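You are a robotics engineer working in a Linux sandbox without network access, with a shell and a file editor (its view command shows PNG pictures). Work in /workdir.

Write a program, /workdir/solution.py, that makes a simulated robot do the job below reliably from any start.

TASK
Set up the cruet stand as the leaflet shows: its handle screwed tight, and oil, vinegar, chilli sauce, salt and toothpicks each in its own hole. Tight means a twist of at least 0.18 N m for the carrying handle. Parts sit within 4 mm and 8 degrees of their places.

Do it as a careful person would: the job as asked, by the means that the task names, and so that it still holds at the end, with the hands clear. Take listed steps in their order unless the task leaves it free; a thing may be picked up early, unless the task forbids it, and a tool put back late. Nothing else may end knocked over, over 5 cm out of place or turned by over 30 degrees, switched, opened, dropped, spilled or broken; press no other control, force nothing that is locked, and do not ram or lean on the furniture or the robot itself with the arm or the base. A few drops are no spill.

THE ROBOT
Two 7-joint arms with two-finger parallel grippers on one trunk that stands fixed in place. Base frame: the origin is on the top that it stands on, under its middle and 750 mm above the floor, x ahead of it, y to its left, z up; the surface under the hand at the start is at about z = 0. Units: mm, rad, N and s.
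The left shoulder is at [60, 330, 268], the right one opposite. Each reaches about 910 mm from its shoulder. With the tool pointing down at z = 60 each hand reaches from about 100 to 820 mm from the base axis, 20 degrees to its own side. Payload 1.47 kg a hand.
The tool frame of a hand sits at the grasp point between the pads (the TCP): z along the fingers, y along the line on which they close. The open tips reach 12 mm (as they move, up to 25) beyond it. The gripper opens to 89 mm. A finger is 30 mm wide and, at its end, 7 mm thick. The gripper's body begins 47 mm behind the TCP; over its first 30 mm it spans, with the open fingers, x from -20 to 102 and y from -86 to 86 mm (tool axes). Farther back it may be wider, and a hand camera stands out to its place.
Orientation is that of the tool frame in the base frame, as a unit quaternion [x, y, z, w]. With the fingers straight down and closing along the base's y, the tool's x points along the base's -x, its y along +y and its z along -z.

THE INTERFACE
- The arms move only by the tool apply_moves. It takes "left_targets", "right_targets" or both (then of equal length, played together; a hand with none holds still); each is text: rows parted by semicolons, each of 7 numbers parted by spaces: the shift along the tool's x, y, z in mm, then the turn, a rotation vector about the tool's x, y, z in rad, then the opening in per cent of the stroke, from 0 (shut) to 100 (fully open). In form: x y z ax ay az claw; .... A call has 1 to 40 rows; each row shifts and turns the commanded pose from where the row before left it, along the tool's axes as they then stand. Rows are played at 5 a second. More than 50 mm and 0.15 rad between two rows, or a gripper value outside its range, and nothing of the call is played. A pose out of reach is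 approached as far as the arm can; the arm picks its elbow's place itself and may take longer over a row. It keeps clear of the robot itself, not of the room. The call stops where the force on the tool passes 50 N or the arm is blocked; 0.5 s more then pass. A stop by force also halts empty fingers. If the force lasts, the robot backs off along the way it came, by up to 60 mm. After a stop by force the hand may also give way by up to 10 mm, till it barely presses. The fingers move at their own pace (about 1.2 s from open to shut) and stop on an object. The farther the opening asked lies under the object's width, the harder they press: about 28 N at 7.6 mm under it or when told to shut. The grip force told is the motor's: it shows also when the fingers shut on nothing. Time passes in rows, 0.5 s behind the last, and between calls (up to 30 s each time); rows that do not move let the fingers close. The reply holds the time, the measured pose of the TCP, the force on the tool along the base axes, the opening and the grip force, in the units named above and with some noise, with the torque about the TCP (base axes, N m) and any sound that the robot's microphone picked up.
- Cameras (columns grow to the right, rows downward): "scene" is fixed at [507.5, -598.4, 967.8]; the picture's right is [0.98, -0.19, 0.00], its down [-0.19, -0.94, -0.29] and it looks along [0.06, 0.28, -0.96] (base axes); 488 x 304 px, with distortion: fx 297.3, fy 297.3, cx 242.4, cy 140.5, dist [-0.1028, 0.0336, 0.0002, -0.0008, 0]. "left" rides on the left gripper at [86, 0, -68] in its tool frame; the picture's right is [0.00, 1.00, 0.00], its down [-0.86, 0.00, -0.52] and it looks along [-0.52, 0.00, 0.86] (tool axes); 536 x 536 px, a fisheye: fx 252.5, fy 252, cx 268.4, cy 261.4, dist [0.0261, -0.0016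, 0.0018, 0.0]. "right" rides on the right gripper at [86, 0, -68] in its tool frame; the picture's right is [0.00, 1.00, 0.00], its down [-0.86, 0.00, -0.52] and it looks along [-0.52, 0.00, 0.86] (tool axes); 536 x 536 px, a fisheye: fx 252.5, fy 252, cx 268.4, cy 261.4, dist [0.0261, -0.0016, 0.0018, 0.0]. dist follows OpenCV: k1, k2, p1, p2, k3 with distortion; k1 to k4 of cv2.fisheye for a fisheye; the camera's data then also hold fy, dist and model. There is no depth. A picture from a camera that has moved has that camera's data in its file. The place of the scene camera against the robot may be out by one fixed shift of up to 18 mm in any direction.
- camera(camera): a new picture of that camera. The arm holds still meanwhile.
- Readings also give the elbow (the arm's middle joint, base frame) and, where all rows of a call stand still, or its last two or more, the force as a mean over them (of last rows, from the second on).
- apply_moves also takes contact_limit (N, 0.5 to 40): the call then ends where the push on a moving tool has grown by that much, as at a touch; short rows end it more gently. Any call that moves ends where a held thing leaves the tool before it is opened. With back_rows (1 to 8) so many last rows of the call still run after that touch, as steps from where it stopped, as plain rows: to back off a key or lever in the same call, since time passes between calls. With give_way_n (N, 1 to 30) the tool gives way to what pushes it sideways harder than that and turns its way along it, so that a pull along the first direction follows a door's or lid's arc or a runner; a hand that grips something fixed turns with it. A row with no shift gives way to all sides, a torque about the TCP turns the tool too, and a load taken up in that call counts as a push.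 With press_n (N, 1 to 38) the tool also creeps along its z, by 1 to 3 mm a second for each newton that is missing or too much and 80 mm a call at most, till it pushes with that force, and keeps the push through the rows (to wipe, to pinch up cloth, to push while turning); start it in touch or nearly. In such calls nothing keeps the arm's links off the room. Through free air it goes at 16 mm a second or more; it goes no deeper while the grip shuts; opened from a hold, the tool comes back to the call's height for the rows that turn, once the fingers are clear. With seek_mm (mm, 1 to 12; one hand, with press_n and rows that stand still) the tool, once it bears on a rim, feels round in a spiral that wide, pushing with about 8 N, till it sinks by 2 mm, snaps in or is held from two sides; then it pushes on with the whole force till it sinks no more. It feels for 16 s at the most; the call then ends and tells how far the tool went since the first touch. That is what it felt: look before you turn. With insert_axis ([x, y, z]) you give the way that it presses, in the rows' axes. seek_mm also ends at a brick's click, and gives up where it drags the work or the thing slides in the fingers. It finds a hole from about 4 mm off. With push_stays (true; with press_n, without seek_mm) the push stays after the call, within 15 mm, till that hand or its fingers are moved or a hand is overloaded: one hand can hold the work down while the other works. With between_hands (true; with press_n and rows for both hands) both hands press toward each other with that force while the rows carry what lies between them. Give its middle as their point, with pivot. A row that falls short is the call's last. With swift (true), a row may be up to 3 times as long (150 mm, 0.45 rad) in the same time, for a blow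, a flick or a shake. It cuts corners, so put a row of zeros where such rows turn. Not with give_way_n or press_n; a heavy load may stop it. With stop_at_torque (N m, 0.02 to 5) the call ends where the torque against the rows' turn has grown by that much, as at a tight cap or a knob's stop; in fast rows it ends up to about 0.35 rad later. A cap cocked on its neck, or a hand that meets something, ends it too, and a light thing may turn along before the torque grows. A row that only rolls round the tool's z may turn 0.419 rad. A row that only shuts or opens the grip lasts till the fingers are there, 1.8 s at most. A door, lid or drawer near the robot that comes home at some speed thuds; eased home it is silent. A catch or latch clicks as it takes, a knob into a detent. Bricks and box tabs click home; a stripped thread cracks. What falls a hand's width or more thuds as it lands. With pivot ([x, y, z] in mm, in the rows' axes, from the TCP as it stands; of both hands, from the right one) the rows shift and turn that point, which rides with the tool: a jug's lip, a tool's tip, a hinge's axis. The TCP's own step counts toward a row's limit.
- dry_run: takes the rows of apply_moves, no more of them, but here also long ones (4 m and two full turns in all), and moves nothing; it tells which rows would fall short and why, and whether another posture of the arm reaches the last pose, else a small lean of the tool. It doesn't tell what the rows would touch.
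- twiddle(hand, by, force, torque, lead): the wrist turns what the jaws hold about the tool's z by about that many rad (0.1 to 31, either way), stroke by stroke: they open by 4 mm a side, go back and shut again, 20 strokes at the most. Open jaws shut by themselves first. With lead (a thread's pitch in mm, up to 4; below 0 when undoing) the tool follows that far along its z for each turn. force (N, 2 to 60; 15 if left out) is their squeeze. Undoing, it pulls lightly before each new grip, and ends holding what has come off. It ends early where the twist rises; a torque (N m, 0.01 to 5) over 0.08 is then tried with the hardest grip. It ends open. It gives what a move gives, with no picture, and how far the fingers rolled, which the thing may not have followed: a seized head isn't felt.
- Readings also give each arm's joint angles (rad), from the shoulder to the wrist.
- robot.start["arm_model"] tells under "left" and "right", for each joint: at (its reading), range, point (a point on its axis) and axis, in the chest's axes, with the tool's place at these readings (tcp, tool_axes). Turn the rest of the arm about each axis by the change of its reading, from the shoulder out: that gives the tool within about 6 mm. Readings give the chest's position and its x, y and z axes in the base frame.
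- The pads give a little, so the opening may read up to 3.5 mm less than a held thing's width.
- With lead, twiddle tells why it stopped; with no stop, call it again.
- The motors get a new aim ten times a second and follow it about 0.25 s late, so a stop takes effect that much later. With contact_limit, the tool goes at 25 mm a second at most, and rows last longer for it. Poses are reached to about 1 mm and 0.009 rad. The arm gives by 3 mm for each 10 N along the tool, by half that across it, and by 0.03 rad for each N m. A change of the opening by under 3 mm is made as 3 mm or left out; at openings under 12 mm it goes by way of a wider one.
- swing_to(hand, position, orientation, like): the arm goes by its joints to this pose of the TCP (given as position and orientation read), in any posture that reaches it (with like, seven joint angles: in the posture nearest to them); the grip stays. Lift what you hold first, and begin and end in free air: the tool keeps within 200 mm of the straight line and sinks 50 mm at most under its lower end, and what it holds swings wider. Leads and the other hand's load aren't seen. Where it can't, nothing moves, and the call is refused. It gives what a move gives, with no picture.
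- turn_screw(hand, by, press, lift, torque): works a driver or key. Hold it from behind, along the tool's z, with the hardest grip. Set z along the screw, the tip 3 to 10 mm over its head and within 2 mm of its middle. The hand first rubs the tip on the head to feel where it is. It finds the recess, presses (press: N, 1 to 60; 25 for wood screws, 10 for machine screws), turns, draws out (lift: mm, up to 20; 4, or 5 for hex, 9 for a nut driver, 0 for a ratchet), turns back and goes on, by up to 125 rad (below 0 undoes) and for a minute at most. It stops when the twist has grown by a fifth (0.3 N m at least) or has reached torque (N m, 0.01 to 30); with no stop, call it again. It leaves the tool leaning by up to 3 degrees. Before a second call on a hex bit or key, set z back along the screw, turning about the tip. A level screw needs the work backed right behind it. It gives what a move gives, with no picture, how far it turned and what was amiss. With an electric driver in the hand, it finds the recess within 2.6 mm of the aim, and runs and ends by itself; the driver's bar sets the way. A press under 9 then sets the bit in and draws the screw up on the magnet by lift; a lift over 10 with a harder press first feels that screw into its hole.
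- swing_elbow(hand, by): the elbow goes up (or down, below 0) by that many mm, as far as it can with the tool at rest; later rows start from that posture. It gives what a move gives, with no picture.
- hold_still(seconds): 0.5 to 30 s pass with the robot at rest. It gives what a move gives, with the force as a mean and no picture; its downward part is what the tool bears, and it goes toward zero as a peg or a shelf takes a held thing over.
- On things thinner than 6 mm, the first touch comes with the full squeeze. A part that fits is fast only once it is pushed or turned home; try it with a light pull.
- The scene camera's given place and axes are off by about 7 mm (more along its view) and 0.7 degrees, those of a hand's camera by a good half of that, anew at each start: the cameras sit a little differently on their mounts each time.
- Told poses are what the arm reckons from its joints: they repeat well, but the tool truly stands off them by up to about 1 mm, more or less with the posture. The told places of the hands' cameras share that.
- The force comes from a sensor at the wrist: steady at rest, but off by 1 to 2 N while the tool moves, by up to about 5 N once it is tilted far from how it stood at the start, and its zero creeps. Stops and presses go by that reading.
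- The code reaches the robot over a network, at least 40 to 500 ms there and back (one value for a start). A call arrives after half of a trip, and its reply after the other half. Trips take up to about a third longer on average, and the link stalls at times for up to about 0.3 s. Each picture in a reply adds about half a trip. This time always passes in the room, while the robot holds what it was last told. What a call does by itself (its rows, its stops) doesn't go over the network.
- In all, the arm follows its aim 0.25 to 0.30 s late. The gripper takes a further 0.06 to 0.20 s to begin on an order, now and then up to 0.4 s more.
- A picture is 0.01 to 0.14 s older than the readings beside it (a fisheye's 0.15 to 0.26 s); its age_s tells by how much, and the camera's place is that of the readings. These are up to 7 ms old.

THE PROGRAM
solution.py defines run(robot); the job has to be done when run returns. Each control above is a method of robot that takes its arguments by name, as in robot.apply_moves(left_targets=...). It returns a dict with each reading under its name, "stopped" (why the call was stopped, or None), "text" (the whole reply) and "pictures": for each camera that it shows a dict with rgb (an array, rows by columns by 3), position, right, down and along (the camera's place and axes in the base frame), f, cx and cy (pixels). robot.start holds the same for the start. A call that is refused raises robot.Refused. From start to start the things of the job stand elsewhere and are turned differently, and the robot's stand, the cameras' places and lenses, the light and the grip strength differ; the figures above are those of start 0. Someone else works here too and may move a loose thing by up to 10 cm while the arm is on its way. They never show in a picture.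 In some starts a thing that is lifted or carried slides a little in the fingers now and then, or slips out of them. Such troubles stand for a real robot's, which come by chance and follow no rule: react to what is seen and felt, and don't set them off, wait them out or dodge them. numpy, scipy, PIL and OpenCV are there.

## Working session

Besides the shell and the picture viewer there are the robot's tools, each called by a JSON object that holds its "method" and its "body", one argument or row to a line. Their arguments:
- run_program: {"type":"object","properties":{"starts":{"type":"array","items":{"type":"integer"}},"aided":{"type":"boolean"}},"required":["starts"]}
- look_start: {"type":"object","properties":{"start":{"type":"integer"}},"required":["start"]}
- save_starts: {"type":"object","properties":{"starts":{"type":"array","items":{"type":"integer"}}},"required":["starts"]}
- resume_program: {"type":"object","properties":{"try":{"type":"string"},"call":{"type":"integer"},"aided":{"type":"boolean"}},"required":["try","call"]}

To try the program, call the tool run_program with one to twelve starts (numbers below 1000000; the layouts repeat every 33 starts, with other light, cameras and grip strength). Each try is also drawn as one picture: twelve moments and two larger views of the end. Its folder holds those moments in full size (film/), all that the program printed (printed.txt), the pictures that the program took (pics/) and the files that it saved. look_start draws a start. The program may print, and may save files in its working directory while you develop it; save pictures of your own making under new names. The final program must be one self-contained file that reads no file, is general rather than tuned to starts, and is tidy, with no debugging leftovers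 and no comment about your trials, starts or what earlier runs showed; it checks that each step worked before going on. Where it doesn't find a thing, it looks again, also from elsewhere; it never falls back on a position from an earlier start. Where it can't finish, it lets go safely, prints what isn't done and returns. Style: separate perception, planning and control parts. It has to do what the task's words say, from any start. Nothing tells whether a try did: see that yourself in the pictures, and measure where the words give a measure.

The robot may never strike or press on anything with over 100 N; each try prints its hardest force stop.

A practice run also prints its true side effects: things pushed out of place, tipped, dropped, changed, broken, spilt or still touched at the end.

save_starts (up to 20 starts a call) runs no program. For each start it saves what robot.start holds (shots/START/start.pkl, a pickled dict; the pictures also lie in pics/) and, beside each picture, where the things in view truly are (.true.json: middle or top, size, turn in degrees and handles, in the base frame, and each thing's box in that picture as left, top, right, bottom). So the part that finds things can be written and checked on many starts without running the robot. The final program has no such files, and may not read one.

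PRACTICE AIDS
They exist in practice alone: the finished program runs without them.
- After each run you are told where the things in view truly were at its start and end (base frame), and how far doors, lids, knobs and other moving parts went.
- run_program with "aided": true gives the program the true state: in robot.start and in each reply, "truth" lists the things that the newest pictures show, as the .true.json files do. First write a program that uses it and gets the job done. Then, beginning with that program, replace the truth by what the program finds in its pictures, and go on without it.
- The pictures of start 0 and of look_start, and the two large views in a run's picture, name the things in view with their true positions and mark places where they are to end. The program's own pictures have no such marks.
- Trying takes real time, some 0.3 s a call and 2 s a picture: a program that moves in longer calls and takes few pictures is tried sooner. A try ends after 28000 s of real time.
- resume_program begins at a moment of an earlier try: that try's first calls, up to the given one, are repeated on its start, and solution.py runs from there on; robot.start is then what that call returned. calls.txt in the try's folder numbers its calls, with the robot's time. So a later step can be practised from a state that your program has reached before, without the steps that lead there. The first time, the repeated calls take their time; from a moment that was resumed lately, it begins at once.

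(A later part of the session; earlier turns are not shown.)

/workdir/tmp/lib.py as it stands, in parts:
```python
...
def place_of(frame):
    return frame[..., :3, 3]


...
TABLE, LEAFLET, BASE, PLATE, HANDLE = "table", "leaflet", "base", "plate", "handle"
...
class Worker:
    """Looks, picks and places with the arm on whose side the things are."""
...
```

```bash
cd /workdir && cat src/30_planning.py; cat dev/res.py dev/trace.py tmp/cfg.py dev/build.sh
```

```text
# ======================================================================================
# PLANNING: grasps, viewpoints, postures and routes that keep clear of everything
# ======================================================================================

UNSEEN_HEIGHT = 135.0  # no loose thing on the table is taller
TRAVEL_HEIGHT = 180.0  # of the TCP, where it turns from going across to going down
KNOB_OPENING = 44.0  # of the fingers, to pass over the handle's knob

# Where along its axis a thing is pinched when it stands, and where when it lies.
PINCH_HEIGHTS = {PLATE: ([22], []), HANDLE: ([94], [93, 48, 36, 60, 8]), OIL: ([112], [55]), VINEGAR: ([112], [55]),
                 CHILLI: ([88], [40]), SALT: ([60], [44]), TOOTHPICKS: ([64], [48])}

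Grasp = namedtuple("Grasp", "handicap tool width")  # tool: its pose in the thing's frame
Load = namedtuple("Load", "name grip")  # grip: the thing's pose in the tool frame
Option = namedtuple("Option", "cost index way joints")  # joints: the posture at the way's first pose
Transfer = namedtuple("Transfer", "cost pick opening")


def grasps(name, lies):
    """Ways to pinch a thing, the best first. With no pitch the hand comes from the thing's top."""
    shape = SHAPES[name]
    if lies:
        pitches = [45, 32, 58, 70, 82, 92, 105, 120, 135]
    else:
        pitches = {HANDLE: [0], PLATE: [0, 12, 24]}.get(name, [0, 12, 24, 36, 48])
    found = []
    for rank, height in enumerate(PINCH_HEIGHTS[name][int(lies)]):
        width = 2 * np.interp(height, *shape.turned[0][1].T)
        for pitch in np.radians(sorted({*pitches, *np.negative(pitches)})):
            slant = np.cos(pitch) * np.sign(pitch)
            pinch = (10.5 * slant, 0, fingertip(width) - shape.radius / 2) if lies else (0, 0, fingertip(width) - 12)
            lift = 15 * abs(np.sin(pitch)) if name == PLATE else 0  # keeps the fingers' corners off the plate
            tool = pose((height + lift) * Z) @ POINTING_DOWN @ spin(pitch, Y) @ pose(np.negative(pinch))
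            if not lies or width > shape.radius or abs(slant) < 0.6:  # on the stem, the thick ends are in the way
                found.append(Grasp(6 * abs(abs(pitch) - np.radians(pitches[0])) + rank + 3 * lift, tool, width))
    return sorted(found, key=lambda grasp: grasp.handicap)


def grasp_turns(name):
    """Turns about a thing's axis at which it may be pinched. The plate's boss holds still only on its eight flats."""
    return spin(np.radians(np.arange(22.5, 360, 45))) if name == PLATE else SPINS


def release_opening(load):
    """How far the fingers open to let go of a load and to pass its top."""
    profile = SHAPES[load.name].turned[0][1]
    passed = profile[:, 0] > min(inverse(load.grip)[2, 3] - 25, profile[-2, 0] - 1)
    return 2 * profile[passed, 1].max() + 12


def downward(targets, least_drop):
    """Ways straight down to each target, as a few poses from the top to the target."""
    drop = np.maximum(least_drop, TRAVEL_HEIGHT - targets[:, 2, 3])
    return raised(targets[:, None], np.multiply.outer(drop, [1, 0.7, 0.45, 0.25, 0.1, 0]))


def viewpoints(target, distances, slants, bearings):
    """Tool poses from which the hand camera looks at a point, slanted from straight down."""
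    distance, slant, bearing = grid(distances, slants, bearings).T
    camera = pose(target) @ spin(bearing) @ POINTING_DOWN @ spin(-slant, Y) @ pose(np.multiply.outer(distance, -Z))
    return camera @ spin(-0.12, Y) @ inverse(CAMERA_MOUNT)


def risk(gap, scale=8.0):
    return np.where(gap < 0, np.inf, 12 * np.exp(-np.maximum(gap, 0) / scale))


class Room:
    """What is known to stand around the robot."""

    def __init__(self, things):
        self.things = things
        self.uncertain = True  # if so, anything may stand anywhere on the table
        self.ground = None  # places that are known to be on the table

    def distance(self, points, ignore=()):
        result = length(points[..., :2]) - 45  # the trunk
        if TABLE not in ignore:
            result = np.minimum(result, points[..., 2] - (UNSEEN_HEIGHT if self.uncertain else 0))
        for name, frame in self.things.items():
            if name not in ignore:
                margin = 12 if name == LEAFLET else 0
                result = np.minimum(result, SHAPES[name].distance(transform(inverse(frame), points), 100.0) - margin)
        return result

    def free_seats(self, name, near, attitudes):
        """The roomiest places on the table for a round thing in one of the attitudes, in all its turns."""
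        between = self.ground[:, None] + np.multiply.outer([0.2, 0.35, 0.5], self.ground - self.ground[:, None])
        spots = pose(np.vstack([near * (1, 1, 0), between.reshape(-1, 3)]))
        seats = (spots[:, None] @ attitudes).reshape(-1, 4, 4)
        axes = transform(seats, np.outer([0.1, 0.5, 1.0, 1.6], SHAPES[name].height * Z))
        room = self.distance(axes, (name, TABLE)).min(axis=1) - SHAPES[name].radius
        remote = 0.04 * length(axes[:, 1] - near) + 0.07 * length(axes[:, 1] - self.ground.mean(axis=0))
        chosen = []
        for index in np.argsort(remote - np.minimum(room, 65)):
            if len(chosen) < 4 and room[index] > 8 and np.all(length(axes[chosen, 2] - axes[index, 2]) > 60):
                chosen.append(index)
        return (seats[chosen, None] @ SPINS).reshape(-1, 4, 4)


class Planner:
    """Plans for one arm, while the other one rests."""

    def __init__(self, model, room):
        self.model, self.room = model, room
        self.other_arm = None
        self.outer_limit = np.inf
        self.first_range = model.limits[0].copy()
        self.random = np.random.default_rng(0)

    def avoid(self, balls):
        self.other_arm = cKDTree(balls[:, :3])

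    def confine(self, joints):
        """Limits the first joint to the range in which the shoulder's bulge passes the leaflet."""
        bulge = np.argmax(self.model.ball_link == 2)
        for end, limit in enumerate(self.first_range):
            postures = np.linspace(joints, np.r_[limit, joints[1:]], 100)
            gap = self.room.distance(self.model.centres(postures)[:, bulge], (TABLE,)) - self.model.ball_radii[bulge]
            blocked = gap < min(gap[0] - 1, 5)
            self.model.limits[0, end] = postures[np.argmax(blocked), 0] if blocked.any() else limit

    def _gap(self, centres, radii, ignore=()):
        distance = np.minimum(self.room.distance(centres, ignore), centres[..., 0] + 250)
        distance = np.minimum(distance, self.outer_limit - self.model.outward * centres[..., 1])
        distance = np.minimum(distance, self.other_arm.query(centres, distance_upper_bound=160)[0] - 55)
        return (distance - radii).min(axis=-1)

    def hand_gap(self, tools, opening, ignore=()):
        balls = hand_balls(opening)
        return self._gap(transform(tools, balls[:, :3]), balls[:, 3], ignore)

    def load_gap(self, tools, load, ignore=()):
        balls = SHAPES[load.name].balls
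        return self._gap(transform(tools @ load.grip, balls[:, :3]), balls[:, 3], (load.name, *ignore))

    def arm_gap(self, joints, load=None):
        """Least distance of the arm's links from the room and from each other."""
        link, radii = self.model.ball_link, self.model.ball_radii
        centres = self.model.centres(joints)
        gap = self._gap(centres[..., link > 0, :], radii[link > 0], (load.name,) if load else ()) - 5
        hand = hand_balls(FULL_OPENING / 2)
        hand = hand[(hand[:, 3] > 20) | (hand[:, 3] < 5)]
        if load:
            hand = np.vstack([hand, balls_of(*load)[::2]])
        pairs = [(transform(self.model.tool(joints), hand[:, :3]), hand[:, 3], link < 5),
                 (centres[..., link > 4, :], radii[link > 4], link < 3)]
        for near, near_radii, far in pairs:
            apart = length(near[..., None, :] - centres[..., None, far, :]) - near_radii[:, None] - radii[far]
            gap = np.minimum(gap, apart.min(axis=(-1, -2)) + 5)
        return gap

    def options(self, ways, costs, joints, load=None, keep=16, reserve=0.06):
        """The ways that the arm can follow, each with its postures, cheapest first."""
        chosen = np.argsort(costs)[:keep]
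        chosen = chosen[np.isfinite(costs[chosen])]
        if not len(chosen):
            return []
        guesses = self.model.guesses(ways[chosen, 0])
        guesses = np.concatenate([guesses, np.broadcast_to(joints, (len(chosen), 1, 7))], axis=1)
        index = np.repeat(chosen, guesses.shape[1])
        guesses = guesses.reshape(-1, 7)
        hopeful = self.model.slack(guesses) > -0.2
        index = index[hopeful]
        posture, reached = self.model.solve(ways[index, 0], guesses[hopeful], 20)
        usable = reached & (self.model.slack(wrapped(posture)) > 0)
        first, index = wrapped(posture)[usable], index[usable]
        if not len(index):
            return []
        posture, reached, gap, slack = first, True, np.inf, np.inf
        for stage in range(ways.shape[1]):
            posture, arrived = self.model.solve(ways[index, stage], posture, 12)
            reached &= arrived
            gap = np.minimum(gap, self.arm_gap(posture, load))
            slack = np.minimum(slack, self.model.slack(posture))
        cost = costs[index] + risk(gap, 12) + risk(slack - reserve, 0.12) + 0.5 * self.travel(joints, first)
        cost = np.where(reached, cost + self.model.awkwardness(posture), np.inf)
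        return [Option(cost[i], index[i], ways[index[i]], first[i]) for i in np.argsort(cost) if np.isfinite(cost[i])]

    @staticmethod
    def travel(start, end):
        return length((end - start) * (1, 1, 0.8, 0.8, 0.4, 0.4, 0.25))

    def stations(self, tools, joints, opening, load=None, costs=0.0):
        """Options for standing in free air at one of these poses."""
        gap = self.hand_gap(tools, opening, (load.name,) if load else ())
        if load:
            gap = np.minimum(gap, self.load_gap(tools, load))
            costs = costs + 20 * np.maximum(lean_of(tools @ load.grip) - 0.4, 0)
        return self.options(tools[:, None], costs + risk(gap - 15, 15), joints, load, keep=40)

    def picks(self, name, targets, opening, joints):
        ways = downward(targets, 70)
        beside = self.hand_gap(ways, opening, (name, TABLE)).min(axis=1)
        touch = np.minimum(self.hand_gap(ways, opening).min(axis=1), self.hand_gap(targets, 30, self.room.things) - 1)
        load = Load(name, inverse(targets[0]) @ self.room.things[name])
        return self.options(ways, risk(beside - 2) + np.where(touch > 0.3, 0, np.inf), joints, load)

    def landings(self, load, seats, margin):
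        """The ways down that put the load on the seats, and how cramped each is for the hand."""
        ways = downward(seats @ inverse(load.grip), 95)
        beside = self.hand_gap(ways, release_opening(load), (load.name, TABLE)).min(axis=1)
        touch = self.hand_gap(ways[:, -1], release_opening(load), (load.name,))
        return ways, risk(beside - 1 - margin) + np.where(touch > margin, 0, np.inf)

    def placings(self, load, seats, joints, margin=0.3):
        return self.options(*self.landings(load, seats, margin), joints, load)

    def transfers(self, name, seats, joints):
        """Ways to pick a thing up so that it can be put on one of the seats, cheapest first."""
        frame = self.room.things[name]
        found = []
        for grasp in grasps(name, is_lying(frame)):
            if any(transfer.cost < grasp.handicap + 6 for transfer in found):
                break
            targets = frame @ grasp_turns(name) @ grasp.tool
            onward = {}
            for spare, cramped in ((30, 0), (18, 2), (11, 5)):
                picks = self.picks(name, targets, grasp.width + spare, joints)
                for pick in picks[:60]:
                    key = None if SHAPES[name].round else pick.index
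                    if key not in onward:
                        load = Load(name, inverse(targets[pick.index]) @ frame)
                        placings = self.placings(load, seats, pick.joints, margin=1.5)
                        onward[key] = placings[0].cost if placings else np.inf
                    cost = pick.cost + onward[key] + cramped + grasp.handicap
                    if np.isfinite(cost):
                        found.append(Transfer(cost, pick, grasp.width + spare))
                if picks and picks[0].cost < 5:
                    break
        return sorted(found, key=lambda transfer: transfer.cost)

    def strokes(self, joints):
        """Options for coming down on the handle's knob, and how far the hand can roll on from each."""
        start, sweep = grid(np.radians(np.arange(0, 360, 30)), [4.5, 3.0, 1.5]).T
        grips = self.room.things[HANDLE] @ spin(start) @ grasps(HANDLE, lies=False)[0].tool
        rolls = grips[:, None] @ spin(np.outer(sweep, np.linspace(0, 1, 10)))
        ways = np.hstack([raised(grips, 70)[:, None], rolls])
        costs = risk(self.hand_gap(ways, KNOB_OPENING, (HANDLE,)).min(axis=1)) + 20 / sweep
        options = self.options(ways, costs, joints, keep=len(ways), reserve=0.25)
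        return [option._replace(way=option.way[:2]) for option in options], sweep

    def rolls(self, name, joints):
        """Options for laying the shut fingertips on a lying thing, and for each the stroke that rolls it away."""
        frame, radius = self.room.things[name], SHAPES[name].radius
        side, flip, lean, lead = grid([-np.pi / 2, np.pi / 2], [0, np.pi], [0, 0.25, 0.5], [10, 5, 0]).T
        axle = pose(transform(frame, [PINCH_HEIGHTS[name][1][0] * Z])[0], np.outer(heading(frame[:3, 2]) + side, Z))

        def touching(rolled):
            """The fingertips, 30 mm wide, move along the thing's top as far as it moves along the table."""
            tips = pose(np.outer(rolled - lead, X) + (radius + fingertip(0)) * Z) @ spin(flip) @ POINTING_DOWN
            return axle @ pose(np.outer(rolled, X)) @ spin(lean, Y) @ tips

        start, end = touching(0 * lead), touching(lead + 10)
        ways = np.hstack([downward(start, 70), end[:, None]])
        balls = balls_of(name, frame)
        rolled = balls[:, :3] + ((lead + 10)[:, None] * axle[:, :3, 0])[:, None]
        room = np.min(self.room.distance(rolled, (name, TABLE)) - balls[:, 3], axis=1)
        costs = risk(self.hand_gap(ways, 0, (name,)).min(axis=1) - 1) + 4 * lean - np.minimum(room, 35) \
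            + 0.1 * length(rolled.mean(axis=1) - self.room.ground.mean(axis=0))
        options = self.options(ways, np.where(room > 2, costs, np.inf), joints)
        return [option._replace(way=option.way[:-1]) for option in options], inverse(start) @ end

    def route(self, start, goal, opening, load=None):
        """Postures to swing through from start to goal, or None."""
        ignore = (load.name,) if load else ()
        lean = lean_of(self.model.tool(np.array([start, goal])) @ load.grip).max() if load else 0

        def gaps(joints):
            tools = self.model.tool(joints)
            gap = np.minimum(self.arm_gap(joints, load), self.hand_gap(tools, opening, ignore))
            if load:
                tipped = (lean_of(tools @ load.grip) > lean + 0.3) & (lean < 0.6)
                gap = np.where(tipped, -100, np.minimum(gap, self.load_gap(tools, load)))
            return gap

        def clear(joints, margin):
            needed = np.minimum(*[gap - 3 + 40 * self.travel(joints, end) for gap, end in zip(at_ends, (start, goal))])
            return gaps(joints) >= np.minimum(margin, needed)

        def passable(a, b, margin):
            return clear(np.linspace(a, b, int(self.travel(a, b) / 0.035) + 3), margin).all()

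        at_ends = gaps(np.array([start, goal]))
        if passable(start, goal, 25):
            return [goal]
        for margin, scatter in ((25, 0.5), (18, 1.0), (8, 1.0), (3, 1.3)):
            between = self._postures_between(start, goal, scatter)
            nodes = np.vstack([start, goal, between[clear(between, margin + 3)]])
            edges = self.travel(nodes[:, None], nodes) ** 1.3 + 0.25
            checked = set()
            for _ in range(150):
                before = dijkstra(edges, indices=0, return_predecessors=True)[1]
                if before[1] < 0:
                    break
                path = [1]
                while path[0] != 0:
                    path.insert(0, before[path[0]])
                for a, b in set(zip(path, path[1:])) - checked:
                    if not passable(nodes[a], nodes[b], margin):
                        edges[a, b] = edges[b, a] = 0
                        break
                    checked.add((a, b))
                else:
                    return list(nodes[path[1:]])
        return None

    def _postures_between(self, start, goal, scatter, count=120):
        share = np.clip(self.random.uniform(-0.25, 1.25, (count, 1)), 0, 1)
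        first, last = self.model.tool(np.array([start, goal]))
        joints = start + share * (goal - start)
        tools = self.model.tool(joints)
        upright = (1 - share) * first[:3, 2] + share * last[:3, 2]
        tools = pose(turn=np.cross(tools[:, :3, 2], upright) * (lean_of(first @ inverse(last)) < 0.3)) @ tools
        aside = scatter * self.random.normal(size=(count, 3)) * (60, 60, 0)
        above = self.random.uniform(0, 220 * scatter, count)
        tools[:, :3, 3] = place_of(self.model.tool(joints)) + aside
        tools[:, 2, 3] = first[2, 3] + share[:, 0] * (last[2, 3] - first[2, 3]) + above
        nudge = scatter * self.random.normal(size=(count, 1)) * (0.7, 0, -0.7, 0, 0, 0, 0)
        joints, reached = self.model.solve(tools, joints + nudge)
        return joints[reached & (self.model.slack(joints) > 0.05)]


# resume with a half-built stand, from the truth
_prepare=Worker.prepare
def prepare(self):
    self.things[LEAFLET]=true_frame(dict(name='leaflet',centre=LEAF[0],yaw=LEAF[1]))
    self.use('left' if self.things[LEAFLET][1,2]>0 else 'right');self.arm.opening=self.arm.width
    self.rise();views=[]
    for along,ahead,turn in SURVEYS[0][1]:
        views.append(self.view_from(self.tracker.before_leaflet([self.arm.model.outward*along],[ahead])[0],430,.3,turn))
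    self.things.update({n:true_frame(t) for n,t in TRUTH.items() if n!=LEAFLET})
    self.tracker.table=table_tone(views,self.tracker.before_leaflet(range(-250,251,10),range(30,380,10)))
    self.tracker.calibrate(views,{n:f for n,f in self.things.items() if n not in(LEAFLET,BASE)},(12,8))
    self.tracker.assembled+=DONE;self.tracker.find_all(views,.58);self.room.uncertain=False;self.needs_survey=False
    self.room.ground=np.array([middle_of(n,f)*(1,1,0) for n,f in self.things.items() if n!=LEAFLET]);self.planner.confine(self.arm.joints)
Worker.prepare=prepare
def fit_handle(worker): worker.twist=.2
timed(Planner,'rolls',lambda r:[(round(float(t.cost),1),int(t.index)) for t in r[0][:3]])


# ---------------- dev: logging ----------------
import time, pickle, functools
np.set_printoptions(precision=1, suppress=True, linewidth=200)
NAMES = {'cruet base':BASE,'cruet plate':PLATE,'carrying handle':HANDLE,'olive oil cruet':OIL,'vinegar cruet':VINEGAR,'chilli sauce cruet':CHILLI,'salt shaker':SALT,'toothpick holder':TOOTHPICKS,'leaflet':LEAFLET}
HELD=[None,None];TRUTH = {}; LOG = {'n':0}
def true_frame(t):
    n=NAMES[t['name']];c=np.array(t['centre']);a=np.radians(t['yaw'])
    if n==LEAFLET: return pose(c*(1,1,0),a*Z)@pose((0,-96.5,2),(np.pi/2-.5)*X)
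    if t['tilt']>60: return lying(n,c[0],c[1],a)
    return pose((c[0],c[1],t['foot_top_z'][0]),a*Z)
def brief(f): return f"{place_of(f)} yaw {np.degrees(heading(f[:3,2] if is_lying(f) else f[:3,0])):.1f} lean {np.degrees(lean_of(f)):.1f}"
class Spy:
    def __init__(s,r):
        s.r=r;s.Refused=r.Refused;s.start=r.start;s.note(r.start)
    def note(s,rep):
        for t in rep.get('truth') or []:
            n=NAMES[t['name']];o=TRUTH.get(n)
            if o and n!=HELD[0] and n!=HELD[1] and length(np.subtract(o['centre'],t['centre']))>12: print(f" JUMP {n} {o['centre']} -> {t['centre']} tilt {t['tilt']} held {HELD}")
            TRUTH[n]=t
    def __getattr__(s,k):
        def call(**a):
            try: rep=getattr(s.r,k)(**a)
            except s.Refused as e: print('   REFUSED',k,e);raise
            LOG['n']+=1;s.note(rep);h=a.get('hand') or ('left' if 'left_targets' in a else 'right')
            if k=='dry_run':
                if 'fall short' in rep['text']: print('   dry:',rep['text'][:200])
            elif k not in('camera','hold_still'):
                o={x:y for x,y in a.items() if x not in('hand','position','orientation','like') and 'targets' not in x}
                dq=f" dq {np.abs(np.array(rep[h+'_joint angles'])-a['like']).max():.2f} q {np.round(a['like'],1)}" if k=='swing_to' else ''
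                print(f"  #{LOG['n']} {rep['clock']:.0f}s {k[:5]} {o or ''} p {rep[h+'_position']} w {rep[h+'_width']}/{rep[h+'_grip_force']:.0f} F {rep[h+'_ft_force']} Tz {rep[h+'_torque'][2]}{dq}",'STOP '+rep['stopped'].replace('the force on the tool changed by as much as was asked','touch')[:70] if rep['stopped'] else '',[l for l in rep['text'].split('\n') if 'sound' in l or 'leant' in l] or '')
            return rep
        return call
_View=View;VIEWS=[]
class View(_View):
    def __init__(s,picture,balls,mount):
        super().__init__(picture,balls,mount);s.n=len(VIEWS);VIEWS.append(0)
        p=dict(picture);p['rgb']=cv2.imencode('.png',np.asarray(p['rgb']))[1]
        pickle.dump(dict(pic=p,balls=balls,mount=mount,truth=dict(TRUTH),call=LOG['n']),open(f'view{s.n:03d}.pkl','wb'))
FITS=[]
_fit=fit
def fit(views,guesses,things,*a,**k):
    t=time.process_time();r=_fit(views,guesses,things,*a,**k)
    FITS.append(dict(views=[v.n for v in views],guesses={n:tuple(g) for n,g in guesses.items()},things=dict(things),a=a,k=k,res={n:tuple(s) for n,s in r[0].items()},mount=r[1]));pickle.dump(FITS,open('fits.pkl','wb'))
    for n,s in r[0].items():
        if a and a[0]==(3,2,2) and s.support>.5 or s.points<1: continue
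        d=middle_of(n,s.frame)-middle_of(n,guesses[n].frame)
        e=middle_of(n,s.frame)-TRUTH[n]['centre'] if n in TRUTH else ''
        print(f" fit{len(FITS)-1} {n}: {brief(s.frame)} moved {d} sup {s.support:.2f}/{s.points:.0f} err {e}",f"truetilt {TRUTH[n]['tilt']}" if n in TRUTH else '')
    if len(a)>1: print(' mount',place_of(r[1]),np.degrees(turn_of(r[1])),f'{time.process_time()-t:.1f}s')
    return r
def timed(cls,name,show=lambda r:''):
    f=getattr(cls,name)
    @functools.wraps(f)
    def g(*a,**k):
        t=time.process_time();r=f(*a,**k);print(f" {name} {time.process_time()-t:.1f}s",show(r));return r
    setattr(cls,name,g)
timed(Planner,'transfers',lambda r:[(round(float(t.cost),1),round(np.degrees(np.pi-lean_of(t.pick.way[0]))),round(t.opening)) for t in r[:2]])
timed(Planner,'route',lambda r:None if r is None else len(r))
timed(Planner,'strokes',lambda r:[(round(float(t.cost),1),float(r[1][t.index])) for t in r[0][:1]])
def named(cls,name):
    f=getattr(cls,name)
    @functools.wraps(f)
    def g(self,*a,**k):
        print(f" == {name}",*[x for x in a if isinstance(x,str)]);r=f(self,*a,**k)
        if name=='lower': print(f' height {self.load.name} {r:.1f}')
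        if name=='take_hold': HELD[:]=[self.load.name,HELD[0]]
        return r
    setattr(cls,name,g)
for _n in 'survey take_hold carry lower let_go set_down insert verify views_of_stand'.split(): named(Worker,_n)
_cm=colour_match
def colour_match(*a):
    r=_cm(*a);print(f"     colour {r:.2f}") if r<.35 else 0;return r
_run=run
def run(robot):
    import sys, traceback
    out=sys.stdout;sys.stdout=open('log.txt','w',buffering=1)
    try: _run(Spy(robot))
    except SystemExit: pass
    except BaseException: traceback.print_exc(file=sys.stdout);print(traceback.format_exc()[-300:],file=out);raise SystemExit
    finally:
        print(' FINAL',{n:(t['centre'],t['yaw'],t['tilt']) for n,t in TRUTH.items()})
        sys.stdout=out;print(''.join(l for l in open('log.txt') if l[0]!=' ')[-400:])
LEAF=([322,-44,133],46);DONE=[PLATE,HANDLE,OIL]
#!/bin/bash
# build.sh [dev files...]  -> solution.py ; always also tmp/lib.py (pure)
cd /workdir; cat src/*.py > tmp/lib.py; cat tmp/lib.py "$@" > solution.py
```

```bash
cd /workdir && cat >> dev/res.py <<'EOF'
_prepare2=Worker.prepare
def prepare(self):
    _prepare2(self);self.home=place_of(self.things[BASE])
Worker.prepare=prepare
EOF
dev/build.sh dev/trace.py dev/res.py tmp/cfg.py; python -c "import solution" && echo ok; ls runs | tail -15; sed -n 290,310p runs/037_start357/calls.txt | cut -c1-200
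```

```text
ok
035_start275
036_start132
036_start133
037_start330
037_start331
037_start333
037_start336
037_start339
037_start342
037_start345
037_start348
037_start351
037_start354
037_start357
037_start360
290 634.9 s apply_moves
291 636.2 s hold_still
292 636.5 s camera
293 639.4 s apply_moves
294 641.1 s apply_moves
295 643.2 s apply_moves
296 644.4 s hold_still
297 644.7 s camera
298 647.2 s swing_to
299 648.0 s swing_to
300 650.1 s swing_to
301 652.0 s swing_to
302 653.2 s hold_still
303 653.5 s camera
304 656.4 s swing_to
305 657.9 s swing_to
306 659.2 s hold_still
307 659.4 s camera
308 662.2 s swing_to
309 663.5 s hold_still
310 663.7 s camera
```

{"method": "resume_program", "body": {
  "try": "037_start357",
  "call": 303,
  "aided": true
}}

```text
start 357: the program ran to its end; ended at 1961 s after 509 calls; force stops 0; side effects: none; picture: runs/038_start357/film.png
truly, at the start (base frame, mm): cruet base middle [462.0, -334.0, 37.0], turned 48.0 degrees; cruet plate middle [260.0, -462.0, 10.0], turned 143.0 degrees; olive oil cruet middle [510.0, -481.0, 63.0], turned 172.0 degrees; vinegar cruet middle [715.0, -229.0, 63.0], turned 126.0 degrees; chilli sauce cruet middle [583.0, -420.0, 48.0], turned -180.0 degrees; salt shaker middle [544.0, -188.0, 35.0], turned 3.0 degrees; toothpick holder middle [648.0, -145.0, 38.0], turned 49.0 degrees; carrying handle middle [344.0, -286.0, 14.0], turned -159.0 degrees; leaflet middle [322.0, -44.0, 133.0], turned 46.0 degrees
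truly, at the end (base frame, mm): cruet base middle [460.0, -336.0, 37.0], turned 51.0 degrees; cruet plate middle [460.0, -336.0, 52.0], turned 51.0 degrees; olive oil cruet middle [409.0, -361.0, 77.0], turned 149.0 degrees; vinegar cruet middle [475.0, -279.0, 77.0], turned 27.0 degrees; chilli sauce cruet middle [583.0, -420.0, 48.0], turned -180.0 degrees; salt shaker middle [562.0, -268.0, 17.0], turned -129.0 degrees; toothpick holder middle [521.0, -313.0, 52.0], turned 111.0 degrees; carrying handle middle [460.0, -336.0, 117.0], turned -164.0 degrees
.
Setback: the salt lies where the fingers can't get round it.
Setback: the salt lies where the fingers can't get round it.
Setback: the salt lies where the fingers can't get round it.
Setback: the salt lies where the fingers can't get round it.
Setback: the salt lies where the fingers can't get round it.
Giving up: the salt lies where the fingers can't get round it.
Not done: salt, chilli sauce.
```

```bash
cd /workdir && grep -v "^ fit\|swing\|^ route\|mount" runs/038_start357/log.txt | cut -c1-220 | head -230
```

```text
 == verify plate
 == verify oil
 == take_hold vinegar
 transfers 2.6s []
 transfers 3.0s []
 transfers 2.9s []
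 transfers 2.4s []
 transfers 2.3s []
 transfers 2.2s []
Setback: the vinegar lies where the fingers can't get round it.
 rolls 0.3s [(-12.6, 15), (-12.6, 15), (-12.4, 15)]
  #26 738s apply {'contact_limit': 4} p [547.3, -217.6, 71.2] w 0.0/16 F [0.0, -0.3, -0.6] Tz 0.0  
  #27 739s apply {'press_n': 3} p [547.5, -219.0, 67.7] w 0.0/22 F [0.1, 1.4, 3.9] Tz -0.01  
 JUMP vinegar [535.0, -229.0, 22.0] -> [544.0, -214.0, 22.0] tilt 90 held [None, None]
  #28 745s apply {'press_n': 3} p [564.3, -187.6, 58.3] w 0.0/22 F [0.7, 0.7, 3.9] Tz -0.05  
  #29 747s apply  p [562.7, -188.6, 65.7] w 0.0/16 F [0.1, -0.4, -0.8] Tz -0.03  
  #30 753s apply {'contact_limit': 10} p [563.1, -187.5, 180.5] w 0.0/16 F [0.2, -0.2, -0.8] Tz -0.01  
 == survey
 == take_hold vinegar
 transfers 4.5s []
 transfers 5.0s [(26.5, 21, 56), (26.5, 21, 56)]
  #77 886s apply  p [548.8, -221.1, 179.9] w 56.1/0 F [0.3, -0.5, -0.7] Tz -0.03  
  #80 893s apply {'contact_limit': 6} p [546.8, -220.8, 79.0] w 56.1/0 F [0.3, -0.5, -0.8] Tz -0.02  
  #83 897s apply {'contact_limit': 4} p [547.8, -220.9, 35.1] w 56.1/0 F [0.2, -0.7, -0.6] Tz -0.04  
  #84 899s apply  p [547.5, -220.4, 35.1] w 44.3/28 F [0.1, -0.4, -0.6] Tz -0.02  
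  #85 902s apply  p [548.4, -220.2, 181.6] w 44.3/27 F [0.2, -0.3, -2.4] Tz -0.02  
 == set_down
 == carry
  #92 916s apply {'contact_limit': 6} p [621.5, -277.6, 50.2] w 44.3/27 F [0.3, -0.3, -2.1] Tz -0.01  
  #95 919s apply {'contact_limit': 6} p [622.2, -276.6, 50.0] w 44.3/27 F [0.4, 0.0, -1.6] Tz -0.01  
 == lower
  #96 921s apply {'contact_limit': 4} p [621.6, -277.7, 35.6] w 44.3/27 F [0.3, -0.1, -1.9] Tz 0.0 STOP stopped in row 9 (right hand): touch; the commanded pose now lies on t 
 height vinegar 0.9
 == let_go
  #97 923s apply  p [621.7, -277.6, 35.6] w 56.5/0 F [0.2, 0.0, -0.9] Tz 0.0  
  #98 929s apply {'contact_limit': 8} p [621.4, -277.8, 180.1] w 56.5/0 F [0.2, -0.3, -1.4] Tz -0.03  
Setback: the vinegar had to be laid in the open first.
 == take_hold vinegar
 transfers 5.0s [(11.4, 47, 75), (11.5, 47, 75)]
  #102 939s apply  p [620.4, -280.4, 179.6] w 75.6/0 F [0.2, -0.2, -0.9] Tz 0.04  
  #105 946s apply {'contact_limit': 6} p [619.8, -279.3, 81.2] w 75.6/0 F [0.2, -0.5, -0.5] Tz 0.04  
  #108 950s apply {'contact_limit': 4} p [620.1, -279.5, 35.9] w 75.6/0 F [0.3, -0.3, -0.8] Tz 0.05  
  #109 952s apply  p [620.1, -279.4, 36.1] w 44.7/27 F [0.4, -0.3, -0.5] Tz 0.06  
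  #110 956s apply  p [619.8, -279.7, 180.2] w 44.7/27 F [-0.2, -0.2, -2.0] Tz -0.02  
 == set_down
 == carry
  #118 970s apply {'contact_limit': 6} p [631.0, -252.0, 73.3] w 44.7/28 F [-0.1, -0.2, -2.3] Tz -0.02  
  #121 973s apply {'contact_limit': 6} p [631.8, -251.7, 73.2] w 44.7/27 F [-0.2, -0.4, -2.3] Tz -0.04  
 == lower
  #122 976s apply {'contact_limit': 4} p [633.0, -252.7, 59.1] w 44.7/27 F [-0.2, -0.3, -0.8] Tz 0.01 STOP stopped in row 9 (right hand): touch; the commanded pose now lies on t 
 height vinegar 0.7
 == let_go
  #123 977s apply  p [632.3, -252.4, 59.3] w 56.7/0 F [0.2, 0.1, -1.1] Tz 0.02  
  #124 983s apply {'contact_limit': 8} p [631.8, -252.7, 180.0] w 56.7/0 F [-0.3, -0.4, -1.1] Tz -0.06  
 == take_hold vinegar
 transfers 0.6s [(3.4, 0, 52), (3.4, 0, 52)]
  #127 986s apply  p [624.3, -240.4, 194.3] w 52.1/0 F [-0.1, -0.1, -0.8] Tz 0.0  
  #130 990s apply {'contact_limit': 6} p [624.7, -241.3, 170.8] w 52.1/0 F [-0.3, -0.2, -0.9] Tz 0.0  
  #133 994s apply {'contact_limit': 4} p [624.7, -241.3, 125.3] w 52.1/0 F [-0.3, 0.0, -0.7] Tz 0.0  
  #134 996s apply  p [624.9, -241.4, 125.7] w 21.6/28 F [-0.2, 0.2, -0.7] Tz 0.0  
  #135 998s apply  p [624.7, -241.8, 194.9] w 21.6/28 F [-0.5, -0.2, -2.4] Tz 0.01  
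 == insert
 == carry
  #142 1008s apply {'contact_limit': 6} p [473.5, -278.5, 187.1] w 21.6/28 F [-0.1, -0.1, -1.9] Tz 0.01  
  #145 1011s apply {'contact_limit': 6} p [473.0, -277.4, 186.9] w 21.6/28 F [-0.1, -0.2, -1.9] Tz 0.0  
 == lower
  #146 1016s apply {'contact_limit': 4} p [473.9, -277.9, 144.8] w 21.6/28 F [-0.6, -0.1, -0.1] Tz 0.0 STOP stopped in row 20 (right hand): touch; the commanded pose now lies on  
  #147 1017s apply {'contact_limit': 4} p [473.8, -278.0, 144.8] w 21.6/27 F [-0.7, -0.1, -0.2] Tz 0.01 STOP stopped in row 3 (right hand): touch; the commanded pose now lies on t 
 height vinegar 1.6
 == let_go
  #148 1018s apply  p [473.8, -278.0, 144.8] w 33.6/0 F [-0.3, 0.0, -0.7] Tz 0.0  
  #149 1022s apply {'contact_limit': 8} p [473.6, -278.2, 214.9] w 33.6/0 F [-0.1, 0.0, -1.0] Tz 0.0  
 == verify vinegar
 == take_hold toothpick holder
 transfers 0.9s [(7.0, 12, 58), (7.0, 12, 58)]
  #155 1031s apply  p [646.7, -147.7, 179.7] w 58.0/0 F [-0.1, 0.2, -0.9] Tz -0.01  
  #158 1036s apply {'contact_limit': 6} p [647.4, -145.8, 121.5] w 58.0/0 F [-0.2, -0.1, -0.8] Tz -0.01  
  #161 1040s apply {'contact_limit': 4} p [647.4, -146.2, 76.6] w 58.0/0 F [-0.2, -0.3, -0.8] Tz -0.01  
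  #162 1042s apply  p [647.3, -146.1, 76.6] w 27.9/28 F [-0.4, -0.1, -0.5] Tz -0.01  
  #163 1045s apply  p [647.2, -147.0, 180.3] w 27.9/28 F [-0.1, -0.1, -1.1] Tz 0.0  
 == insert
 == carry
  #170 1055s apply {'contact_limit': 6} p [522.0, -311.8, 133.9] w 27.9/28 F [0.2, 0.1, -1.1] Tz 0.01  
  #173 1058s apply {'contact_limit': 6} p [523.0, -311.8, 134.5] w 27.9/28 F [0.1, -0.4, -0.7] Tz 0.0  
 == lower
  #174 1063s apply {'contact_limit': 4} p [522.5, -312.5, 90.4] w 27.9/28 F [-0.1, -0.1, -0.5] Tz 0.01 STOP stopped in row 19 (right hand): touch; the commanded pose now lies on  
 height toothpick holder 0.4
 == let_go
  #175 1064s apply  p [522.5, -312.5, 90.3] w 40.7/0 F [-0.1, 0.2, -0.8] Tz 0.01  
  #176 1068s apply {'contact_limit': 8} p [522.3, -311.8, 180.1] w 40.7/0 F [-0.1, 0.0, -1.0] Tz 0.0  
 == verify toothpick holder
 == take_hold salt
 transfers 3.0s []
 transfers 0.8s [(5.0, 30, 64), (5.0, 30, 64)]
  #181 1078s apply  p [534.0, -96.8, 180.2] w 63.6/0 F [0.0, 0.2, -0.7] Tz -0.01  
  #184 1085s apply {'contact_limit': 6} p [533.0, -96.7, 80.4] w 63.6/0 F [-0.4, 0.2, -0.7] Tz 0.03  
  #187 1089s apply {'contact_limit': 4} p [534.5, -97.0, 36.2] w 63.6/0 F [0.0, 0.3, -0.4] Tz 0.0  
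  #188 1091s apply  p [534.4, -97.2, 36.2] w 33.6/28 F [0.0, 0.1, -0.5] Tz 0.0  
  #189 1094s apply  p [533.6, -96.9, 180.4] w 33.6/28 F [-0.2, -0.1, -1.8] Tz 0.01  
 == set_down
 == carry
  #196 1106s apply {'contact_limit': 6} p [639.9, -134.4, 49.3] w 33.6/28 F [-0.1, 0.2, -1.1] Tz 0.01  
  #199 1109s apply {'contact_limit': 6} p [640.6, -135.0, 49.1] w 33.6/28 F [-0.2, 0.0, -1.2] Tz 0.01  
 == lower
  #200 1111s apply {'contact_limit': 4} p [639.9, -134.7, 37.8] w 33.6/28 F [0.2, 0.1, -0.2] Tz 0.0 STOP stopped in row 7 (right hand): touch; the commanded pose now lies on t 
  #201 1113s apply {'contact_limit': 4} p [639.8, -134.4, 37.3] w 33.6/28 F [0.0, 0.0, -1.1] Tz 0.0 STOP stopped in row 3 (right hand): touch; the commanded pose now lies on t 
 height salt 2.8
 == let_go
  #202 1114s apply  p [640.0, -134.5, 37.4] w 45.6/0 F [-0.2, 0.2, -0.8] Tz 0.0  
  #203 1120s apply {'contact_limit': 8} p [640.4, -134.4, 180.1] w 45.6/0 F [-0.2, 0.2, -0.7] Tz 0.0  
Setback: the salt had to be laid in the open first.
 == take_hold salt
 transfers 0.4s [(3.0, 47, 64), (3.0, 47, 64)]
  #206 1124s apply  p [640.9, -130.4, 179.8] w 63.6/0 F [-0.2, 0.1, -0.7] Tz 0.0  
  #209 1130s apply {'contact_limit': 6} p [639.6, -131.0, 77.7] w 63.6/0 F [-0.1, -0.2, -0.4] Tz 0.03  
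  #212 1135s apply {'contact_limit': 4} p [639.0, -130.4, 34.0] w 63.6/0 F [-0.8, -0.2, 1.2] Tz 0.03  
  #213 1137s apply  p [638.6, -130.3, 33.3] w 34.0/27 F [0.3, 0.1, -0.2] Tz 0.0  
  #214 1140s apply  p [638.4, -130.3, 180.5] w 34.0/27 F [-0.1, 0.1, -1.2] Tz 0.0  
 == set_down
 == carry
Setback: the salt is not in the fingers.
 == survey
 == take_hold salt
 transfers 3.6s []
 transfers 3.6s []
 transfers 3.3s []
 transfers 3.4s []
Setback: the salt lies where the fingers can't get round it.
 rolls 0.3s [(-4.1, 33), (-4.1, 33), (-4.0, 33)]
  #241 1215s apply {'contact_limit': 4} p [589.1, -269.4, 61.2] w 0.0/20 F [0.0, 0.1, -0.6] Tz 0.01  
  #242 1217s apply {'press_n': 3} p [588.7, -270.2, 58.4] w 0.0/22 F [-0.3, 1.7, 4.3] Tz -0.01  
  #243 1223s apply {'press_n': 3} p [604.1, -245.2, 36.1] w 0.0/21 F [0.3, 0.2, -0.7] Tz 0.0  
  #244 1224s apply  p [604.2, -245.9, 46.5] w 0.0/20 F [0.0, -0.3, -0.6] Tz -0.02  
  #245 1231s apply {'contact_limit': 10} p [603.9, -246.1, 178.7] w 0.0/21 F [0.1, 0.0, -0.7] Tz -0.02  
 == survey
 == take_hold salt
 transfers 3.6s []
 transfers 3.3s []
 transfers 2.4s []
 transfers 2.6s []
Setback: the salt lies where the fingers can't get round it.
 rolls 0.3s [(-1.8, 33), (-1.7, 33), (-1.7, 33)]
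  #296 1372s apply {'contact_limit': 4} p [587.7, -270.4, 61.2] w 0.0/21 F [0.2, 0.5, -0.6] Tz 0.01  
  #297 1374s apply {'press_n': 3} p [587.0, -271.4, 58.2] w 0.0/22 F [0.7, 1.2, 2.9] Tz 0.05  
  #298 1380s apply {'press_n': 3} p [608.2, -248.2, 40.7] w 0.0/21 F [0.6, 1.2, 1.1] Tz 0.0  
  #299 1382s apply  p [608.0, -248.2, 50.8] w 0.0/20 F [0.1, 0.4, -0.7] Tz 0.02  
  #300 1389s apply {'contact_limit': 10} p [607.8, -248.7, 179.0] w 0.0/20 F [0.2, 0.5, -0.6] Tz 0.02  
 == survey
 == take_hold salt
 transfers 3.4s []
 transfers 4.1s []
 transfers 3.6s []
 transfers 3.6s []
Setback: the salt lies where the fingers can't get round it.
 rolls 0.3s [(-5.0, 33), (-5.0, 33), (-4.9, 33)]
  #349 1519s apply {'contact_limit': 4} p [587.2, -267.7, 61.1] w 0.0/21 F [0.3, 0.7, -0.8] Tz 0.02  
  #350 1520s apply {'press_n': 3} p [586.6, -268.5, 58.3] w 0.0/22 F [0.8, 1.2, 3.0] Tz 0.02  
  #351 1526s apply {'press_n': 3} p [609.6, -248.4, 38.5] w 0.0/20 F [0.1, 0.5, -1.0] Tz 0.01  
  #352 1528s apply  p [609.9, -248.6, 49.4] w 0.0/20 F [0.2, 0.8, -0.8] Tz 0.03  
  #353 1534s apply {'contact_limit': 10} p [608.9, -247.9, 179.6] w 0.0/21 F [0.3, 0.8, -0.6] Tz 0.02  
 == survey
 == take_hold salt
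 transfers 3.8s []
 transfers 3.7s []
 transfers 3.9s []
 transfers 3.9s []
Setback: the salt lies where the fingers can't get round it.
 rolls 0.4s [(-6.5, 15), (-6.4, 15), (-6.4, 15)]
  #403 1672s apply {'contact_limit': 4} p [573.7, -249.3, 61.2] w 0.0/21 F [0.1, 0.7, -0.4] Tz 0.02  
  #404 1674s apply {'press_n': 3} p [573.0, -250.3, 58.7] w 0.0/22 F [1.5, 0.8, 4.7] Tz 0.01  
  #405 1680s apply {'press_n': 3} p [597.8, -233.2, 37.6] w 0.0/21 F [0.2, 0.4, -0.9] Tz 0.01  
  #406 1682s apply  p [597.6, -232.9, 48.2] w 0.0/21 F [0.4, 0.8, -0.9] Tz 0.01  
  #407 1688s apply {'contact_limit': 10} p [598.0, -233.4, 180.1] w 0.0/21 F [0.3, 0.8, -0.9] Tz 0.02  
 == survey
 == take_hold salt
 transfers 4.1s []
 transfers 4.0s []
 transfers 3.8s []
 transfers 3.6s []
Setback: the salt lies where the fingers can't get round it.
 rolls 0.4s [(-6.0, 15), (-6.0, 15), (-5.8, 15)]
  #431 1754s apply {'contact_limit': 4} p [570.5, -249.0, 61.1] w 0.0/21 F [0.3, 0.6, -1.0] Tz 0.01  
  #432 1756s apply {'press_n': 3} p [569.5, -250.3, 58.9] w 0.0/22 F [1.7, 1.0, 3.8] Tz 0.02  
  #433 1762s apply {'press_n': 3} p [593.2, -232.2, 37.4] w 0.0/20 F [0.5, 0.6, -0.9] Tz 0.0  
  #434 1764s apply  p [593.6, -232.3, 47.1] w 0.0/21 F [0.2, 0.7, -1.1] Tz 0.02  
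  #435 1770s apply {'contact_limit': 10} p [593.7, -232.1, 180.8] w 0.0/21 F [0.3, 0.4, -0.9] Tz -0.01  
 == survey
 == take_hold salt
 transfers 3.9s []
 transfers 3.9s []
 transfers 3.7s []
 transfers 3.7s []
Setback: the salt lies where the fingers can't get round it.
 rolls 0.3s [(-3.2, 15), (-3.2, 15), (-3.1, 15)]
  #459 1835s apply {'contact_limit': 4} p [566.1, -250.3, 60.4] w 0.0/20 F [0.1, 0.5, -0.7] Tz 0.01  
  #460 1837s apply {'press_n': 3} p [565.3, -250.6, 58.8] w 0.0/22 F [0.3, 1.6, 2.7] Tz -0.02  
  #461 1843s apply {'press_n': 3} p [586.0, -232.8, 33.7] w 0.0/21 F [0.2, 0.4, -0.7] Tz -0.01  
  #462 1845s apply  p [585.7, -232.1, 44.4] w 0.0/21 F [0.4, 0.4, -1.1] Tz -0.02  
  #463 1851s apply {'contact_limit': 10} p [586.2, -231.8, 179.5] w 0.0/21 F [0.2, 0.2, -1.1] Tz -0.02  
 == survey
 == take_hold salt
 transfers 4.3s []
 transfers 4.3s []
 transfers 3.4s []
 transfers 3.8s []
Setback: the salt lies where the fingers can't get round it.
 rolls 0.3s [(1.4, 15), (1.4, 15), (1.5, 15)]
  #487 1918s apply {'contact_limit': 4} p [562.5, -253.2, 60.9] w 0.0/20 F [0.2, -0.1, -0.4] Tz -0.03  
  #488 1920s apply {'press_n': 3} p [561.9, -253.8, 58.3] w 0.0/22 F [0.0, 1.8, 4.3] Tz -0.02  
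  #489 1926s apply {'press_n': 3} p [580.9, -229.1, 40.2] w 0.0/21 F [0.1, 0.1, -0.8] Tz -0.01  
  #490 1928s apply  p [581.0, -229.4, 51.0] w 0.0/21 F [-0.2, 0.3, -0.8] Tz 0.01  
  #491 1934s apply {'contact_limit': 10} p [580.9, -228.7, 179.8] w 0.0/21 F [0.0, 0.0, -1.2] Tz -0.02  
 == survey
 == take_hold salt
 transfers 4.3s []
 transfers 4.3s []
 transfers 3.1s []
 transfers 3.1s []
Setback: the salt lies where the fingers can't get round it.
Giving up: the salt lies where the fingers can't get round it.
Not done: salt, chilli sauce.
 FINAL {'base': ([460.0, -336.0, 37.0], 51.0, 0), 'plate': ([460.0, -336.0, 52.0], 51.0, 0), 'oil': ([409.0, -361.0, 77.0], 149.0, 0), 'vinegar': ([475.0, -279.0, 77.0], 27.0, 0), 'chilli sauce': ([583.0, -420.0, 48.0], 
```

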